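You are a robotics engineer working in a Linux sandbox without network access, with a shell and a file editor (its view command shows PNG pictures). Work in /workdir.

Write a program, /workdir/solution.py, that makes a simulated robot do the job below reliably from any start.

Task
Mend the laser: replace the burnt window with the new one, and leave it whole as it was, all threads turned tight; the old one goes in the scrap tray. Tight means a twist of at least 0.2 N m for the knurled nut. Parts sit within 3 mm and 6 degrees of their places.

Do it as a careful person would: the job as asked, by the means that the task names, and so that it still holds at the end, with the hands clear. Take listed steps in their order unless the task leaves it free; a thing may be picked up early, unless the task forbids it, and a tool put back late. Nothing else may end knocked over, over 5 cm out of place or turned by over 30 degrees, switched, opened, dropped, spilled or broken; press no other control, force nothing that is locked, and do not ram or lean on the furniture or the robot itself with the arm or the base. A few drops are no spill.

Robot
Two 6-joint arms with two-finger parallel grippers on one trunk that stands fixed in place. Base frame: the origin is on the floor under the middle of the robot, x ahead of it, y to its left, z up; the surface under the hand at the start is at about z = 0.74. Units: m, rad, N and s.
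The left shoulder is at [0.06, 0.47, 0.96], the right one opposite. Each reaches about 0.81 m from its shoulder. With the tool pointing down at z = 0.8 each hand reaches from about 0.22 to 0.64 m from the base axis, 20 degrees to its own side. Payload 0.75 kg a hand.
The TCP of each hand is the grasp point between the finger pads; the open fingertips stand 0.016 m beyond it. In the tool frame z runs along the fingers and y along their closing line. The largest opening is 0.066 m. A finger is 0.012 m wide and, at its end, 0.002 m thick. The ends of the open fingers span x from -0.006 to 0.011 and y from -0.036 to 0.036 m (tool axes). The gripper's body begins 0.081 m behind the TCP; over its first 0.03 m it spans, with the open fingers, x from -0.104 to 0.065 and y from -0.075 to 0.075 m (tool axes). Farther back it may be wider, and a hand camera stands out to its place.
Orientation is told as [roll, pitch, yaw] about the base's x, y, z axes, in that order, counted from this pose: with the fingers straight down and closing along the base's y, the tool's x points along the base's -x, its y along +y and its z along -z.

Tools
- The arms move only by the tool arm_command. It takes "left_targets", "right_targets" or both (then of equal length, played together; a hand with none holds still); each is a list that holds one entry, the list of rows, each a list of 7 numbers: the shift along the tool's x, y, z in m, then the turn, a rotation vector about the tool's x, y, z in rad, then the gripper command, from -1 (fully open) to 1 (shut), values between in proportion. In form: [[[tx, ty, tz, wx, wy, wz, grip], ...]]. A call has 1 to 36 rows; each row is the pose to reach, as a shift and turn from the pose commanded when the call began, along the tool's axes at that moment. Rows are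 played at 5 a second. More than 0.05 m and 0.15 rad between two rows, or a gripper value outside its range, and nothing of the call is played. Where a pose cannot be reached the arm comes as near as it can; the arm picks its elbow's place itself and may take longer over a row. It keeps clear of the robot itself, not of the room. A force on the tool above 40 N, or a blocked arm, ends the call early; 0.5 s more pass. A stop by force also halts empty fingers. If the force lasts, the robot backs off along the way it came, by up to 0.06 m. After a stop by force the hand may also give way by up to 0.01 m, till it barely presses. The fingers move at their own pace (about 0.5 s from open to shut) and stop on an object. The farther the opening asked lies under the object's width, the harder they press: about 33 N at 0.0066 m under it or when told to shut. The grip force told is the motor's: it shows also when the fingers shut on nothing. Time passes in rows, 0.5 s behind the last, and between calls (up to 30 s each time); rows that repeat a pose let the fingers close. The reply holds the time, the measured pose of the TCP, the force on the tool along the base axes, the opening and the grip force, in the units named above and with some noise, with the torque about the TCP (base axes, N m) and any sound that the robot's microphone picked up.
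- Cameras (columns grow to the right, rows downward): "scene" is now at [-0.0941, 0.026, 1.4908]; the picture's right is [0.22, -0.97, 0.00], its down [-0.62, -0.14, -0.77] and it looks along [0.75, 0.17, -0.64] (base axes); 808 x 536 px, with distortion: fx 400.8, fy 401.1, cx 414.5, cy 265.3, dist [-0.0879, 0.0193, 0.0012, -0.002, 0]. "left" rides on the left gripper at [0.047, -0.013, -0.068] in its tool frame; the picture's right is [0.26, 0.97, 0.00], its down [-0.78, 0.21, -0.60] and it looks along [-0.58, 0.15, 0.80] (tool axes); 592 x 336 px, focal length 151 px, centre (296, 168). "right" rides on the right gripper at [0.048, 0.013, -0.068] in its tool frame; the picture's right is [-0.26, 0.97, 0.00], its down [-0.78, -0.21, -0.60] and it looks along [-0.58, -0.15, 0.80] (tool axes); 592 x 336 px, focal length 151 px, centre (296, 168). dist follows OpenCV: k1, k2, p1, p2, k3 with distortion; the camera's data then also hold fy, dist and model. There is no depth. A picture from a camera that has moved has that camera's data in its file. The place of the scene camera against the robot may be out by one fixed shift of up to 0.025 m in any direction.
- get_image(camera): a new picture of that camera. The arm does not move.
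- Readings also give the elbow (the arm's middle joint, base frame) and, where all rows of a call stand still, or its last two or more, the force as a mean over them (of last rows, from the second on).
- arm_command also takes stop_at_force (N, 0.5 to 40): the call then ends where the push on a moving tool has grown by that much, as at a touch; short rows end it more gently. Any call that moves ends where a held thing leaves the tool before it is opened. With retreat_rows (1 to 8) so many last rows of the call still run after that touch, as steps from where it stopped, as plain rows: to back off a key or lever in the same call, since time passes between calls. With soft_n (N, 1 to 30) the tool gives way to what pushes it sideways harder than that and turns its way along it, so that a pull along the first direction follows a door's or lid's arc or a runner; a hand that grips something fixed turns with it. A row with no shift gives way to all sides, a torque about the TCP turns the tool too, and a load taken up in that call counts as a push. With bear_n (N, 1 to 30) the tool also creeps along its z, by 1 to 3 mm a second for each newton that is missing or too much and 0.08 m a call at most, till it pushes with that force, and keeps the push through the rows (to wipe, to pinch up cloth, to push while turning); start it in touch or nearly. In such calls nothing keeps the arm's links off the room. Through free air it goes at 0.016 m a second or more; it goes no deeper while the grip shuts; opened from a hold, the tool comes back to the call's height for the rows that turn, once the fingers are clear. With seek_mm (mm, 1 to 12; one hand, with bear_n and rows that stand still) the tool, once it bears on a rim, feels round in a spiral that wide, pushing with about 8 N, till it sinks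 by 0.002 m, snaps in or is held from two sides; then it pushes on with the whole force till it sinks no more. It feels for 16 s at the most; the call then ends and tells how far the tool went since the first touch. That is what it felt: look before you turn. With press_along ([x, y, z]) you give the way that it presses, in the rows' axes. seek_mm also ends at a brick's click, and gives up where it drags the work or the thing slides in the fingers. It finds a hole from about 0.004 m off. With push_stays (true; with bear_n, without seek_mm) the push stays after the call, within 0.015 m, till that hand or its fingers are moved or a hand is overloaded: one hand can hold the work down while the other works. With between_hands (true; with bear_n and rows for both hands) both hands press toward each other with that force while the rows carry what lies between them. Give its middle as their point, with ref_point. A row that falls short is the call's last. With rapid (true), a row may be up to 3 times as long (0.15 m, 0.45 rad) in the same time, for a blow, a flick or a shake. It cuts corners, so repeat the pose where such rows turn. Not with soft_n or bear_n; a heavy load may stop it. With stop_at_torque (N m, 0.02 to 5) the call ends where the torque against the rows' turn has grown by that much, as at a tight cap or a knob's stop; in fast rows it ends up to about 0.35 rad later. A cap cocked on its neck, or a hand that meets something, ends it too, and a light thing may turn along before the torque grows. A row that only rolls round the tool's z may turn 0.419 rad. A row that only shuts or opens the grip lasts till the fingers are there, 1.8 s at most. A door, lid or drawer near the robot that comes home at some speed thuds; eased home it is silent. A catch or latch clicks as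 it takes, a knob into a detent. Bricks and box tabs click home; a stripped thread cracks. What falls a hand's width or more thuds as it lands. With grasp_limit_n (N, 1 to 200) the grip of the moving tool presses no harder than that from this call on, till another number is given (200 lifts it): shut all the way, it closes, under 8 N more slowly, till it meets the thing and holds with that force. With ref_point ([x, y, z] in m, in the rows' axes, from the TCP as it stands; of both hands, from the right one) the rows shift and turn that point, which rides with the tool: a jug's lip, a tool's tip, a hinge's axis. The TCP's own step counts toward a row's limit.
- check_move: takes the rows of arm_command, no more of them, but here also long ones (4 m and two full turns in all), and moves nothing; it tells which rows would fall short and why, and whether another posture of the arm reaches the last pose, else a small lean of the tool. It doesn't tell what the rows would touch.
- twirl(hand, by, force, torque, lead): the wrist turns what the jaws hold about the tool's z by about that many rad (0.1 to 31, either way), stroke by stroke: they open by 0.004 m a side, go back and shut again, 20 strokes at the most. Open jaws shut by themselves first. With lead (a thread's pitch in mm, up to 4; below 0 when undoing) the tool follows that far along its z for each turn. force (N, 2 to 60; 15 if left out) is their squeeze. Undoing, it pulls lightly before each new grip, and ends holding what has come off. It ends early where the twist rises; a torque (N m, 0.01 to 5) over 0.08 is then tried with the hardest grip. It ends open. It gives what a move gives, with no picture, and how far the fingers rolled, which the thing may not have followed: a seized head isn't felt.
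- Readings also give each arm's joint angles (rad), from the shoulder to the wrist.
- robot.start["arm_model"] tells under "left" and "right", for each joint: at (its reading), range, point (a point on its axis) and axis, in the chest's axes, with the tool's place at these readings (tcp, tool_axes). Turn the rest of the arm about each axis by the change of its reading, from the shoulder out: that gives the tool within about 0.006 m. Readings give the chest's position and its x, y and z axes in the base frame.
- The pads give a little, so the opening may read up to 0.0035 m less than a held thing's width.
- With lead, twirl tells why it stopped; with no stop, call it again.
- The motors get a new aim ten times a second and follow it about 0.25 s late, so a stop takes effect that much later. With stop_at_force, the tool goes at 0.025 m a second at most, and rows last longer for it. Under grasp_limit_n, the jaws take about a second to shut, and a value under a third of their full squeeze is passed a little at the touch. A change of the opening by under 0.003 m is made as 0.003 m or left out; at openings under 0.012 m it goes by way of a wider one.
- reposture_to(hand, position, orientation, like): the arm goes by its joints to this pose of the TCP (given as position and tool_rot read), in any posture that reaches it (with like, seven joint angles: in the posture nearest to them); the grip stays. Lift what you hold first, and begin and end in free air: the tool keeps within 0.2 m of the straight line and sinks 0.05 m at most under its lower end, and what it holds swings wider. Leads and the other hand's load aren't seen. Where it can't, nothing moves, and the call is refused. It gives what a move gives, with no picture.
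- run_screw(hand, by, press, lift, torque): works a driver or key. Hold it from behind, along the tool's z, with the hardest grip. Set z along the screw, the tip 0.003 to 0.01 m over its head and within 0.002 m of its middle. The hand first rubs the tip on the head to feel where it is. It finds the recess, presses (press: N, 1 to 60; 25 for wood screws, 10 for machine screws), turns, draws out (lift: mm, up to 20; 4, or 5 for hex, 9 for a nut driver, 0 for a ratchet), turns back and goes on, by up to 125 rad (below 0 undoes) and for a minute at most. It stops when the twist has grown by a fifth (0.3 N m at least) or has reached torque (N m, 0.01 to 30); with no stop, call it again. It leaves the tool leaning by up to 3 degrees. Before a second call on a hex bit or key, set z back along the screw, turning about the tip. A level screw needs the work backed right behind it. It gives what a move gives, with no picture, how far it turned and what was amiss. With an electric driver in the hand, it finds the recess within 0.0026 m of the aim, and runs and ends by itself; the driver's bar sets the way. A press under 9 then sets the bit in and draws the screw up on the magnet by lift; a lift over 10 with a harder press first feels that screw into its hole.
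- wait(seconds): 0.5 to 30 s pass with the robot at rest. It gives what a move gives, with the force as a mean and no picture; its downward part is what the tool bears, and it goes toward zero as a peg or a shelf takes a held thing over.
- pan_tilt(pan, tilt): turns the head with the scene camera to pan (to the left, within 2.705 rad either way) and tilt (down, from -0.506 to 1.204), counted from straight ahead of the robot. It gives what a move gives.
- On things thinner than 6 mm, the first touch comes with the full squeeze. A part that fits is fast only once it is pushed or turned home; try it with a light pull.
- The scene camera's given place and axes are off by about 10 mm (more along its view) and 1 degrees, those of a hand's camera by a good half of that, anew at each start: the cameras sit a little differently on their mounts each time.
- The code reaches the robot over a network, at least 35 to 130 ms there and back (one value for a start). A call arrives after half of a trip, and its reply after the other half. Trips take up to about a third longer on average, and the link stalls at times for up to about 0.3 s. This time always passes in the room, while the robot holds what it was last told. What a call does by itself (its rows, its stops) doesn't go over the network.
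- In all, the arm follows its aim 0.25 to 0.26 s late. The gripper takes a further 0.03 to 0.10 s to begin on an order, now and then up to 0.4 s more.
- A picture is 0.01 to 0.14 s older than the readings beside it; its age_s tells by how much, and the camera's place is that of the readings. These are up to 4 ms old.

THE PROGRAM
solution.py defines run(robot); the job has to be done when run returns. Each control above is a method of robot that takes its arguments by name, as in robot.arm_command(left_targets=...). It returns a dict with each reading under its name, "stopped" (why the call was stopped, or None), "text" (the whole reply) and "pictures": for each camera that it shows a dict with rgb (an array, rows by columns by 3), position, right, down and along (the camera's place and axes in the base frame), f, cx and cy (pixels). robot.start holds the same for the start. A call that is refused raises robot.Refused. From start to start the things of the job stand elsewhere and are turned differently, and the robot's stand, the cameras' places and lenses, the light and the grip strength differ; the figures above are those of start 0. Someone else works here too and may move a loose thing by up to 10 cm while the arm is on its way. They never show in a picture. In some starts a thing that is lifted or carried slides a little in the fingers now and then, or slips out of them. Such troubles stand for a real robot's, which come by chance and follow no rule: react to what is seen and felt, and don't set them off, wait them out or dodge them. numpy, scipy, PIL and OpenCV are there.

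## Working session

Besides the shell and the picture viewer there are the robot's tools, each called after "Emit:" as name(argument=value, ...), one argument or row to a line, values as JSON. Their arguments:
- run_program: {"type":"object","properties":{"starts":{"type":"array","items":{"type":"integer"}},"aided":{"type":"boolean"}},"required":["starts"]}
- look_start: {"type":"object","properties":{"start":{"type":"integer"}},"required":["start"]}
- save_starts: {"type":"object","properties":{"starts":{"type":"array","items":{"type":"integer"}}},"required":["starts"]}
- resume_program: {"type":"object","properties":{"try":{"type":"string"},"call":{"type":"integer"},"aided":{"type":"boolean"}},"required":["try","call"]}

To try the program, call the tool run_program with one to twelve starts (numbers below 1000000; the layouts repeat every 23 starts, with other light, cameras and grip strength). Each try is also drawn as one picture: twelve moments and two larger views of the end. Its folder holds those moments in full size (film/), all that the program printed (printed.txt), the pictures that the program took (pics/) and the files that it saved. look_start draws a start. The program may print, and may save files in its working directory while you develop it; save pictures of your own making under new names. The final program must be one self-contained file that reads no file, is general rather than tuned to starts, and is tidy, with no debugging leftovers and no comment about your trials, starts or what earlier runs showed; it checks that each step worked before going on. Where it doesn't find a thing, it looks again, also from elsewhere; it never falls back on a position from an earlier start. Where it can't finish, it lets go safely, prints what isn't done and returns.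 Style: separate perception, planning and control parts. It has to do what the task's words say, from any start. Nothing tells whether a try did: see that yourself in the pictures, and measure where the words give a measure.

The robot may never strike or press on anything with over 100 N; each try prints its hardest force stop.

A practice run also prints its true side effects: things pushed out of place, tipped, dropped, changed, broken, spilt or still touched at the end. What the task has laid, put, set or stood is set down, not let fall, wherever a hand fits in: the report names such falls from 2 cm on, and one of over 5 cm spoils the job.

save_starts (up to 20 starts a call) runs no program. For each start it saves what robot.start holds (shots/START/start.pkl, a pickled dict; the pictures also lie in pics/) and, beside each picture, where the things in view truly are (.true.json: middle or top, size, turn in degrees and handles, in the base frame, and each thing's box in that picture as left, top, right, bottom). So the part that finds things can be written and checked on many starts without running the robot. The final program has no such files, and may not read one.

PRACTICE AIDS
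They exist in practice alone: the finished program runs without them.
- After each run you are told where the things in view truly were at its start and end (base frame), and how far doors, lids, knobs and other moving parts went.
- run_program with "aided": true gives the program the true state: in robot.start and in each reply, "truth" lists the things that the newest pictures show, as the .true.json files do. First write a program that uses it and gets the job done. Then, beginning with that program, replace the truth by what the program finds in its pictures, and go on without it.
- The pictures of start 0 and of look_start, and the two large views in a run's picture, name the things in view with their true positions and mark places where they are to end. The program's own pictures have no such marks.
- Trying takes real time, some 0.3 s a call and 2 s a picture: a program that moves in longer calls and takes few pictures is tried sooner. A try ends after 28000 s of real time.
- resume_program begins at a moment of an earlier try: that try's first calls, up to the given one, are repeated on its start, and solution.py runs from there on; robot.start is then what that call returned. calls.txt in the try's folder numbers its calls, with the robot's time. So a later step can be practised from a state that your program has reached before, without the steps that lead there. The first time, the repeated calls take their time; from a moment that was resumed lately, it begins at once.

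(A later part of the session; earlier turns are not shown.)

```bash
cd /workdir; ls; wc -l dev/src/*.py
```

```text
__pycache__
dev
pics
runs
shots
solution.py
start0
surv
   243 dev/src/a_geom.py
   159 dev/src/b_model.py
   210 dev/src/c_view.py
   270 dev/src/d_survey.py
   133 dev/src/e_chain.py
   319 dev/src/e_plan.py
   200 dev/src/f_arm.py
   499 dev/src/g_hand.py
   297 dev/src/h_job.py
  2330 total
```

```bash
cd /workdir; cat dev/src/a_geom.py dev/src/b_model.py dev/src/c_view.py
```

```text
"""Replaces the burnt window of the laser.

The nuts, the nozzle and the air jet block come off and are parked on the
table, the burnt window goes into the scrap tray, and the laser is put together
again on the new window. The file holds, in this order: geometry, the shapes of
the things, perception, planning, control and the job itself.
"""

import itertools
from collections import namedtuple
from contextlib import suppress
from functools import lru_cache

import cv2
import numpy as np
from scipy.spatial import ConvexHull
from scipy.spatial.transform import Rotation

MM = 0.001
DEG = np.pi / 180
UP = np.array([0.0, 0.0, 1.0])
TOOL_DOWN = np.diag([-1.0, 1.0, -1.0])
HALF_TURN = np.diag([-1.0, -1.0, 1.0, 1.0])


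class Trouble(Exception):
    """A step did not work out."""


class Blocked(Trouble):
    """An arm was stopped on its way."""


class Slipped(Trouble):
    """The held thing has left the fingers."""


# ======================================================================
# Geometry
# ======================================================================

def turn(vector):
    return Rotation.from_rotvec(vector).as_matrix()


def turn_of(matrix):
    return Rotation.from_matrix(matrix).as_rotvec()


def pose(place=(0, 0, 0), axes=np.eye(3)):
    out = np.eye(4)
    out[:3, :3], out[:3, 3] = axes, place
    return out


def level_pose(place, yaw=0.0):
    return pose(place, turn(UP * yaw))


def inverse(T):
    return pose(-T[:3, :3].T @ T[:3, 3], T[:3, :3].T)


def carry(T, points):
    return np.asarray(points, float) @ T[:3, :3].T + T[:3, 3]


def shifted(T, by):
    return pose(T[:3, 3] + by, T[:3, :3])


def backed(T, by):
    """A tool's pose drawn back along its own axis."""
    return shifted(T, -by * T[:3, 2])


def gap(T, goal):
    """The shift and the turn that lead from one pose to another."""
    return goal[:3, 3] - T[:3, 3], turn_of(goal[:3, :3] @ T[:3, :3].T)


def nearest_turn(matrix):
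    u, _, v = np.linalg.svd(matrix)
    return u @ v


def yaw_of(T):
    return np.arctan2(T[1, 0] - T[0, 1], T[0, 0] + T[1, 1])


def tilt_of(T):
    return np.arccos(np.clip(T[2, 2], -1, 1))


def unit(vector):
    return np.asarray(vector, float) / max(np.linalg.norm(vector), 1e-12)


def wrap(angle, period=2 * np.pi):
    return (angle + period / 2) % period - period / 2


def ramp(value, start, end):
    return np.clip((value - start) / (end - start), 0, 1)


def grid(*axes):
    return np.array(list(itertools.product(*axes)), float)


def apart(T, other):
    """The level distance between two poses."""
    return np.linalg.norm(T[:2, 3] - other[:2, 3])


def line_marks(start, end, count):
    """Points along a straight edge, with their tangents."""
    start, end = np.array(start, float), np.array(end, float)
    share = (np.arange(count) + 0.5) / count
    return start + share[:, None] * (end - start), np.tile(unit(end - start), (count, 1))


def ring_marks(centre, radius, count):
    """Points around a level circle, with their tangents."""
    angle = (np.arange(count) + 0.5) * 2 * np.pi / count
    cos, sin = np.cos(angle), np.sin(angle)
    return np.array(centre) + radius * np.c_[cos, sin, 0 * cos], np.c_[-sin, cos, 0 * cos]


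class Hull:
    """A convex solid that hides what lies behind it; margin swells it."""

    def __init__(self, corners, margin):
        self.corners = corners
        self.planes = np.unique(ConvexHull(corners).equations.round(7), axis=0)
        self.planes[:, 3] -= margin

    def marks(self, eye):
        return []

    def swollen(self, margin):
        return Hull(self.corners, margin)

    def clearance(self, points):
        return (points @ self.planes[:, :3].T + self.planes[:, 3]).max(axis=1).min()

    def hides(self, eye, points):
        rate = (points - eye) @ self.planes[:, :3].T
        rate = np.where(abs(rate) < 1e-12, 1e-12, rate)
        cut = -(self.planes[:, :3] @ eye + self.planes[:, 3]) / rate
        enter = np.where(rate < 0, cut, 0).max(axis=1)
        leave = np.where(rate > 0, cut, 1).min(axis=1)
        return np.maximum(enter, 0) < np.minimum(leave, 1)


class Box(Hull):
    """A box about the z axis, with so many marks on its x, y and z edges."""

    def __init__(self, half_x, half_y, low, high, counts=(12, 26, 3)):
        corners = grid((-half_x, half_x), (-half_y, half_y), (low, high))
        super().__init__(corners, -0.3 * MM)
        self.edges = [line_marks(corners[i], corners[i + bit], count)
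                      for bit, count in zip((4, 2, 1), counts) for i in range(8)
                      if count and not i & bit]

    def marks(self, eye):
        return self.edges


class Cone:
    """An upright cylinder or cut cone, with so many marks on its lower rim, upper rim and flanks."""

    def __init__(self, centre, low, high, radius, top_radius=None, counts=(28, 28, 6)):
        self.centre, self.low, self.high = np.array(centre, float), low, high
        self.radius, self.top_radius = radius, top_radius or radius
        self.slope = (self.top_radius - radius) / (high - low)
        self.counts = counts

    def swollen(self, margin):
        return Cone(self.centre, self.low - margin, self.high + margin, self.radius + margin, self.top_radius + margin)

    def marks(self, eye):
        out = [ring_marks((*self.centre, self.low), self.radius, self.counts[0]),
               ring_marks((*self.centre, self.high), self.top_radius, self.counts[1])]
        away = eye[:2] - self.centre
        cos = (self.radius + self.slope * (eye[2] - self.low)) / max(np.linalg.norm(away), 1e-6)
        if abs(cos) < 1:
            for angle in np.arctan2(away[1], away[0]) + np.arccos(cos) * np.array([-1, 1]):
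                way = np.array([np.cos(angle), np.sin(angle)])
                out.append(line_marks((*self.centre + self.radius * way, self.low),
                                      (*self.centre + self.top_radius * way, self.high),
                                      self.counts[2]))
        return out

    def hides(self, eye, points):
        skin = 0.3 * MM
        ray = points - eye
        rise = np.where(abs(ray[:, 2]) < 1e-9, 1e-9, ray[:, 2])
        ends = np.sort(np.clip((np.array([[self.low + skin], [self.high - skin]]) - eye[2]) / rise, 0, 1), 0)
        radius = self.radius - skin + self.slope * (eye[2] - self.low)
        away = eye[:2] - self.centre
        a = (ray[:, :2] ** 2).sum(axis=1) - (self.slope * rise) ** 2
        b = ray[:, :2] @ away - radius * self.slope * rise
        at = np.vstack([ends, np.clip(-b / np.maximum(a, 1e-12), *ends)])
        inside = (a * at ** 2 + 2 * b * at + away @ away - radius ** 2).min(axis=0) < 0
        return inside & (ends[1] > ends[0])


class Drawing:
    """Edges on a surface: holes, labels."""

    def __init__(self, *edges):
        self.edges = list(edges)

    def marks(self, eye):
        return self.edges

    def swollen(self, margin):
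        return self

    def hides(self, eye, points):
        return np.zeros(len(points), bool)


def swollen(things, margin):
    return [([solid.swollen(margin) for solid in shape], T) for shape, T in things]


def hidden(things, eye, points):
    """Which points lie behind one of the (shape, pose) pairs."""
    clear = np.ones(len(points), bool)
    for shape, T in things:
        back = inverse(T)
        for solid in shape:
            clear[clear] = ~solid.hides(carry(back, eye), carry(back, points[clear]))
    return ~clear


def clearance(things, points):
    """About how far the points keep from the hulls of (shape, pose) pairs."""
    return min(solid.clearance(carry(inverse(T), points)) for shape, T in things for solid in shape)


# ======================================================================
# What the things look like. Each has its origin in the middle of its
# underside, z up and y along its length.
# ======================================================================

TABLE_Z = 0.74
STUD_Y, STUD_TOP = 48 * MM, 126 * MM
THREAD_START = 121 * MM
BODY_TOP, LASER_TOP = 80 * MM, 147 * MM
PLATE_X, PLATE_Y = 22 * MM, 60 * MM
NUT_NECK, NUT_HEIGHT, NUT_RADIUS = 13 * MM, 25.6 * MM, 12.7 * MM
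BASE_HALF, BASE_TOP = (49.2 * MM, 84.2 * MM), 9.6 * MM
TRAY_FLOOR = 4 * MM


def plate_shape(thickness, *extras):
    holes = [ring_marks((0, y, thickness), 4 * MM, 10) for y in (-STUD_Y, STUD_Y)]
    return [Box(PLATE_X, PLATE_Y, 0, thickness), Drawing(*holes), *extras]


def body_shape():
    label = np.array([(-25.5, -43.4, 43.4), (-25.5, 43.4, 43.4), (-25.5, 43.4, 69.8), (-25.5, -43.4, 69.8)]) * MM
    shape = [Box(*BASE_HALF, 0, BASE_TOP, (24, 36, 0)),
             Box(25.4 * MM, 60.3 * MM, BASE_TOP, BODY_TOP, (12, 26, 12)),
             Box(35.3 * MM, 44.4 * MM, BASE_TOP, 35.6 * MM, (14, 14, 3)),
             Drawing(*[line_marks(label[i - 1], label[i], (5, 20)[i % 2]) for i in range(4)])]
    shape += [Cone((x * 38.2 * MM, y * 75 * MM), BASE_TOP, 14.8 * MM, 4.2 * MM, counts=(8, 8, 1))
              for x in (-1, 1) for y in (-1, 1)]
    for y in (-STUD_Y, STUD_Y):
        shape += [Cone((0, y), BODY_TOP, STUD_TOP - 1.5 * MM, 3 * MM, counts=(6, 6, 10)),
                  Cone((0, y), STUD_TOP - 1.5 * MM, STUD_TOP, 3 * MM, 1.8 * MM, counts=(6, 6, 1))]
    return shape


PLATFORM = ([Hull(grid((-0.3, 0.168), (-0.6, 0.6), (0.5, 0.86)), 0)], np.eye(4))
BODY = body_shape()
STUD_END = [Cone((0, 0), 0, 9.5 * MM, 3 * MM, counts=(10, 10, 8)),
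            Cone((0, 0), 9.5 * MM, 11 * MM, 3 * MM, 1.8 * MM, counts=(1, 14, 1))]
BODY_BULK = BODY[:3] + [Box(4 * MM, STUD_Y + 4 * MM, BODY_TOP, STUD_TOP)]


# How well colours match; they come as redness, blueness and brightness against the table.
def red(colours):
    return ramp(colours[..., 0] + colours[..., 1], 0.4, 0.7) * ramp(colours[..., 0], 0.3, 0.5)


def copper(colours):
    return ramp(colours[..., 0], 0.1, 0.25) * ramp(colours[..., 1], -0.03, -0.15)


def blue(colours):
    return ramp(colours[..., 1] - colours[..., 0], 0.45, 0.8)


def glassy(colours):
    return ramp(colours[..., 0], -0.15, -0.22)


def grey(colours):
    steel = ramp(colours[..., 1] - colours[..., 0], 0.08, 0.17) * ramp(colours[..., 2], -1.4, -0.9)
    return steel * (1 - blue(colours)) * (1 - glassy(colours))


def bare(colours):
    return (abs(colours[..., 0]) < 0.09) & (abs(colours[..., 1]) < 0.09)


# bulk: hulls that enclose it; half: half the outline; level: the height at which its colour is looked
# for; width: what the fingers read on it; tips: how far over its underside the fingertips hold it.
Kind = namedtuple("Kind", "shape bulk colour half height level mass width tips")
NUT = Kind([Cone((0, 0), 0, NUT_NECK, 6.7 * MM, counts=(20, 1, 4)),
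            Cone((0, 0), NUT_NECK, 24.9 * MM, NUT_RADIUS, counts=(24, 40, 4)),
            Cone((0, 0), 24.9 * MM, NUT_HEIGHT, NUT_RADIUS, 12 * MM, counts=(1, 40, 1))],
           [Box(NUT_RADIUS, NUT_RADIUS, 0, NUT_HEIGHT)],
           grey, (NUT_RADIUS, NUT_RADIUS), NUT_HEIGHT, 19 * MM, 0.05, 24.3 * MM, 12 * MM)
# The marks of a nut spread evenly, and its bore, to tell which way up it lies.
FALLEN_NUT = [Cone((0, 0), 0, NUT_NECK, 6.7 * MM, counts=(16, 10, 6)), Cone((0, 0), NUT_NECK, 25.3 * MM, NUT_RADIUS),
              Drawing(ring_marks((0, 0, 0), 2.8 * MM, 10))]
NOZZLE = Kind(plate_shape(7.2 * MM, Cone((0, 0), 7.2 * MM, 35.2 * MM, 16 * MM, 6.7 * MM)),
              [Box(PLATE_X, PLATE_Y, 0, 7.2 * MM), Box(16 * MM, 16 * MM, 0, 35.2 * MM)],
              copper, (PLATE_X, PLATE_Y), 35.2 * MM, 5 * MM, 0.5, 43.5 * MM, 2.5 * MM)
BLOCK = Kind(plate_shape(14.8 * MM, Drawing(ring_marks((0, 0, 14.8 * MM), 13 * MM, 16))),
             [Box(PLATE_X, PLATE_Y + 11 * MM, 0, 14.8 * MM)],
             grey, (PLATE_X, PLATE_Y), 14.8 * MM, 8 * MM, 0.25, 43.5 * MM, 4.5 * MM)
WINDOW = Kind(plate_shape(13 * MM, Drawing(ring_marks((0, 0, 13 * MM), 14.5 * MM, 16))),
              [Box(PLATE_X, PLATE_Y, 0, 13 * MM)],
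              blue, (PLATE_X, PLATE_Y), 13 * MM, 7 * MM, 0.2, 43.5 * MM, 5 * MM)
TRAY = Kind([Box(57 * MM, 87 * MM, 0, 30 * MM, (20, 30, 0))],
            [Hull(grid(xs, ys, (0, 30)) * MM, 0) for side in (-1, 1)
             for xs, ys in (((50 * side, 57 * side), (-87, 87)), ((-57, 57), (80 * side, 87 * side)))],
            red, (57 * MM, 87 * MM), 30 * MM, 15 * MM, 0, 0, 0)
# The tilt at which a nut rests on the rims of its neck and its head.
PROPPED = 1.13
NUT_CORNERS = np.vstack([ring_marks((0, 0, z), radius, 24)[0] for z, radius in
                         ((0, 6.7 * MM), (NUT_NECK, NUT_RADIUS), (NUT_HEIGHT, NUT_RADIUS))])


def thickness(kind):
    return kind.shape[0].corners[:, 2].max()


def lowest(kind, T):
    """The height of the lowest point of a part."""
    return carry(T, kind.shape[0].corners if kind is not NUT else NUT_CORNERS)[:, 2].min()


def upright(T):
    return T[2, 2] > 0.9


def on_edge(T):
    return abs(T[2, 0]) > 0.8


def resting(kind, spin):
    """The pose of a part that is turned by spin and rests on z = 0, its middle over the origin."""
    T = pose(axes=turn(spin))
    return shifted(T, (*-kind.level * T[:2, 2], -lowest(kind, T)))


# A finger in the tool frame, y counted outward from its pad: the two corners
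# of its end, then points on its far edge and on its back.
FINGER = np.array([(8.3, 0.5, 16.5), (-1.3, 0.1, 15.3), (-25.6, 6.7, -51.8), (18.7, 25.8, -37.9)]) * MM
FINGER_BLADE = np.vstack([FINGER, np.array([(18.7, 2, -37.9), (-25.6, 30, -51.8)]) * MM])
FINGER_ROOT = np.array([(x, y, z) for y in (3, 31) for x, z in
                        ((16, -30), (25, -36), (25, -50), (5, -85), (-30, -85), (-27, -52))]) * MM
FINGERTIP = np.array([3.5, 0, 16]) * MM
# The near face of the gripper's body: its rail, the bracket that crosses it, and the camera.
LENS = np.array([47, 0, -68]) * MM
PALM = np.vstack([grid(np.linspace(-28, 28, 7), np.linspace(-75, 75, 19), [-81]) * MM,
                  grid(np.linspace(-104, 65, 22), np.linspace(-28, 28, 7), [-81]) * MM,
                  grid((-10, 10), (-25, 0, 25), [0]) * MM + LENS])


def finger_shape(opening):
    return [Hull((part + (0, opening / 2, 0)) * (1, side, 1), 1.2 * MM)
            for part in (FINGER_BLADE, FINGER_ROOT) for side in (-1, 1)]


@lru_cache(maxsize=None)
def finger_points(opening):
    """Points spread over both fingers."""
    pairs = np.array([pair for part in (FINGER_BLADE, FINGER_ROOT) for pair in itertools.combinations(part, 2)])
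    points = np.vstack([pairs[:, 0] + share * (pairs[:, 1] - pairs[:, 0]) for share in np.linspace(0, 1, 6)])
    return np.vstack([(points + (0, opening / 2, 0)) * (1, side, 1) for side in (-1, 1)])


def finger_marks(opening):
    """Marks on the fingers' outline; the tangents run with the dark side on one hand."""
    edges = []
    for side in (-1, 1):
        corner = (FINGER + (0, opening / 2, 0)) * (1, side, 1)
        for i, j, count, begin, end in ((0, 1, 5, 0.2, 0.8), (1, 2, 24, 0.04, 0.9), (3, 0, 16, 0.3, 0.95)):
            run = corner[j] - corner[i]
            points, tangents = line_marks(corner[i] + begin * run, corner[i] + end * run, count)
            edges.append((points, tangents * side))
    return [np.vstack(part) for part in zip(*edges)]


# ======================================================================
# Perception: fitting shapes to the edges in a picture
# ======================================================================

def camera_pose(picture):
    return pose(picture["position"], nearest_turn(np.array([picture["right"], picture["down"], picture["along"]]).T))


class View:
    """One picture, the pose of its camera and the things known to block its sight."""

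    def __init__(self, picture, camera, screens=()):
        self.rgb = np.asarray(picture["rgb"])
        self.camera, self.screens = camera, list(screens)
        self.focal = np.array([picture["f"], picture.get("fy", picture["f"])], float)
        self.centre = np.array([picture["cx"], picture["cy"]]) - 0.5
        self.warp = np.array(picture.get("dist", np.zeros(5)), float)
        self.size = np.array(self.rgb.shape[1::-1])
        level = max(np.percentile(self.rgb[::4, ::4].mean(axis=2), 80), 30.0)
        light = self.rgb.astype(np.float32) / np.float32(level)
        r, _, b = cv2.split(cv2.GaussianBlur(light, (0, 0), 1.0))
        # Edges are looked for in the three colours and in the hue, which parts steel from shadow.
        self.tone = np.dstack([cv2.GaussianBlur(np.sqrt(0.6 * light + 0.01), (0, 0), 0.6), 1.5 * (b - r) / (b + r + 0.25)])
        self._ridges = None

    def correct(self, motion):
        """Moves the camera, and the screens that ride with it."""
        self.camera = motion @ self.camera
        self.screens = [(shape, motion @ T) for shape, T in self.screens]

    def pixels(self, points):
        """Where points of the camera frame show."""
        flat = points[..., :2] / np.maximum(points[..., 2:], 1e-4)
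        if self.warp.any():
            k1, k2, p1, p2, k3 = self.warp
            x, y = np.clip(flat[..., 0], -3, 3), np.clip(flat[..., 1], -3, 3)
            r2 = x * x + y * y
            swell = 1 + r2 * (k1 + r2 * (k2 + r2 * k3))
            flat = np.stack([x * swell + 2 * p1 * x * y + p2 * (r2 + 2 * x * x),
                             y * swell + p1 * (r2 + 2 * y * y) + 2 * p2 * x * y], -1)
        return flat * self.focal + self.centre

    def project(self, points):
        return self.pixels(carry(inverse(self.camera), points))

    def normals(self, points, tangents):
        run = self.pixels(points + 1e-5 * tangents) - self.pixels(points)
        run /= np.linalg.norm(run, axis=-1, keepdims=True) + 1e-15
        return np.stack([-run[..., 1], run[..., 0]], -1)

    def shows(self, points, screens=()):
        """Which points are in the picture and behind nothing."""
        local = carry(inverse(self.camera), points)
        at = self.pixels(local)
        clear = (local[:, 2] > 0.01) & (at > 3).all(axis=1) & (at < self.size - 4).all(axis=1)
        clear[clear] = ~hidden(self.screens + list(screens), self.camera[:3, 3], points[clear])
        return clear

    def marks(self, things):
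        """The edge points of (shape, pose) pairs that can be seen, with their tangents."""
        points, tangents = [], []
        for shape, T in things:
            eye = carry(inverse(T), self.camera[:3, 3])
            for edge in (edge for solid in shape for edge in solid.marks(eye)):
                points.append(carry(T, edge[0]))
                tangents.append(edge[1] @ T[:3, :3].T)
        points, tangents = np.vstack(points), np.vstack(tangents)
        clear = self.shows(points, things)
        return points[clear], tangents[clear]

    def edges_across(self, at, normals, reach, rising=False):
        """Offsets and strengths of the edges along each normal; rising keeps dark-to-light ones."""
        steps = np.arange(-reach - 0.5, reach + 0.6, 0.5)
        along = np.c_[-normals[:, 1], normals[:, 0]]
        profile = 0
        for side in (-1, 0, 1):
            grid = (at[:, None] + steps[:, None] * normals[:, None] + side * along[:, None]).astype(np.float32)
            profile = profile + cv2.remap(self.tone, grid[..., 0], grid[..., 1], cv2.INTER_LINEAR,
                                          borderMode=cv2.BORDER_REPLICATE)
        slope = (profile[:, 2:] - profile[:, :-2]) / 3
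        slope = slope[..., :3].mean(axis=2) if rising else np.linalg.norm(slope, axis=2)
        before, peak, after = slope[:, :-2], slope[:, 1:-1], slope[:, 2:]
        found = (peak > before) & (peak >= after) & (peak > 0.015)
        offset = steps[2:-2] + 0.25 * (before - after) / np.minimum(before - 2 * peak + after, -1e-9)
        return np.where(found, offset, 1e3), np.where(found, np.minimum(peak / 0.06, 1), 0)

    def ridges(self):
        """Blurred edge strength for eight directions of the normal."""
        if self._ridges is None:
            dx, dy = (cv2.Sobel(self.tone, cv2.CV_32F, *order, scale=1 / 8) for order in ((1, 0), (0, 1)))
            xx, xy, yy = (dx * dx).sum(axis=2), (dx * dy).sum(axis=2), (dy * dy).sum(axis=2)
            strength = np.clip((np.sqrt(xx + yy) - 0.012) / 0.04, 0, 1)
            angle = np.arctan2(2 * xy, xx - yy) / 2
            self._ridges = np.array([cv2.GaussianBlur(strength * np.cos(angle - k * np.pi / 8) ** 16, (0, 0), 2.0)
                                     for k in range(8)])
        return self._ridges


class Fit:
    """Slides a rigid group of things until its edges lie on those of a view.

    The group turns about and shifts along the axes of pivot; doubt holds the
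    standard deviations of those three turns and three shifts. Afterwards
    motion is the correction found, score the share of marks that met an edge
    and count the number of marks in sight.
    """

    NOISE_PX = 2.0

    def __init__(self, view, things, pivot, doubt, tries=4):
        self.view, self.things, self.pivot = view, things, pivot
        self.doubt = np.array(doubt, float)
        self.motion, self.score, self.count = np.eye(4), 0.0, 0
        self.spread = self.doubt
        trials = [self._refine(start, (2.5, 1.8, 1.2)) for start in self._starts(tries)]
        trials = [trial for trial in trials if trial]
        best = trials and self._refine(max(trials, key=self._merit)[0], (1.2, 0.9, 0.8))
        if best:
            self.change, self.score, self.count, self.spread = best
            self.motion = self._motion(self.change)

    def _motion(self, change):
        return self.pivot @ pose(change[3:], turn(change[:3])) @ inverse(self.pivot)

    def _merit(self, trial):
        return trial[1] - 0.004 * ((trial[0] / self.doubt) ** 2).sum()

    def _marks(self, change):
        motion = self._motion(change)
        return self.view.marks([(shape, motion @ T) for shape, T in self.things])

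    def _starts(self, tries):
        """The prior guess, and the best distinct ones of many guesses around it."""
        starts = [np.zeros(6)]
        points, tangents = self._marks(starts[0])
        if tries < 2 or len(points) < 12:
            return starts
        view, dice = self.view, np.random.default_rng(1)
        few = dice.permutation(len(points))[:160]
        to_camera = inverse(view.camera)
        normals = view.normals(carry(to_camera, points[few]), tangents[few] @ to_camera[:3, :3].T)
        layer = np.round(np.arctan2(normals[:, 1], normals[:, 0]) * 8 / np.pi).astype(int) % 8
        local = carry(inverse(self.pivot), points[few])
        guesses = dice.normal(size=(400 * tries, 6)) * self.doubt * 1.2
        for narrowing in (0.35, 0.15, 0):
            moved = local @ turn(guesses[:, :3]).transpose(0, 2, 1) + guesses[:, None, 3:]
            at = view.pixels(carry(to_camera @ self.pivot, moved))
            cell = np.clip(np.round(at), 0, view.size - 1).astype(int)
            merit = view.ridges()[layer, cell[..., 1], cell[..., 0]].mean(axis=1)
            order = np.argsort(0.001 * ((guesses / self.doubt) ** 2).sum(axis=1) - merit)
            if narrowing:
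                kept = guesses[order[:10 * tries]]
                spawn = np.repeat(kept, 20, axis=0)
                guesses = np.vstack([kept, spawn + dice.normal(size=spawn.shape) * self.doubt * narrowing])
        chosen = []
        for i in order[:40 * tries]:
            if len(chosen) < tries and all(np.linalg.norm(at[i] - at[j], axis=1).mean() > 2.5 for j in chosen):
                chosen.append(i)
        return starts + list(guesses[chosen])

    def _edges(self, at, normals, reach):
        return self.view.edges_across(at, normals, reach)

    def _refine(self, change, widths):
        view, to_camera = self.view, inverse(self.view.camera)
        axes = to_camera[:3, :3] @ self.pivot[:3, :3]
        prior = np.diag(self.doubt ** -2.0)
        for width in widths:
            points, tangents = self._marks(change)
            if len(points) < 12:
                return None
            points = carry(to_camera, points)
            normals = view.normals(points, tangents @ to_camera[:3, :3].T)
            offset, strength = self._edges(view.pixels(points), normals, np.ceil(2.5 * width + 1))
            depth = points[:, 2:]
            pull = view.focal[0] / depth * np.c_[normals, -(normals * points[:, :2]).sum(axis=1)[:, None] / depth]
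            lever = points - carry(to_camera @ self.pivot, change[3:])
            slopes = np.c_[np.cross(lever, pull) @ axes, pull @ axes]
            step = np.zeros(6)
            for _ in range(4):
                miss = offset - (slopes @ step)[:, None]
                vote = strength * np.exp(-0.5 * (miss / width) ** 2)
                total = vote.sum(axis=1)
                weighted = slopes.T * (total / (total + 0.2) / self.NOISE_PX ** 2)
                stiffness = weighted @ slopes + prior
                mean_miss = (vote * miss).sum(axis=1) / (total + 1e-9)
                step += np.linalg.solve(stiffness, weighted @ mean_miss - prior @ (change + step))
            change = change + step
        return change, vote.max(axis=1).mean(), len(points), np.sqrt(np.diag(np.linalg.inv(stiffness)))


class FingerFit(Fit):
    """Fits the outline of the dark fingers, with the tool frame as the world."""

    NOISE_PX = 1.0

    def __init__(self, view, opening, doubt):
        self.outline = finger_marks(opening)
        super().__init__(view, [], view.camera, doubt, tries=6)

    def _marks(self, change):
        motion = self._motion(change)
        points, tangents = carry(motion, self.outline[0]), self.outline[1] @ motion[:3, :3].T
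        clear = self.view.shows(points)
        return points[clear], tangents[clear]

    def _edges(self, at, normals, reach):
        return self.view.edges_across(at, normals, reach, rising=True)
```

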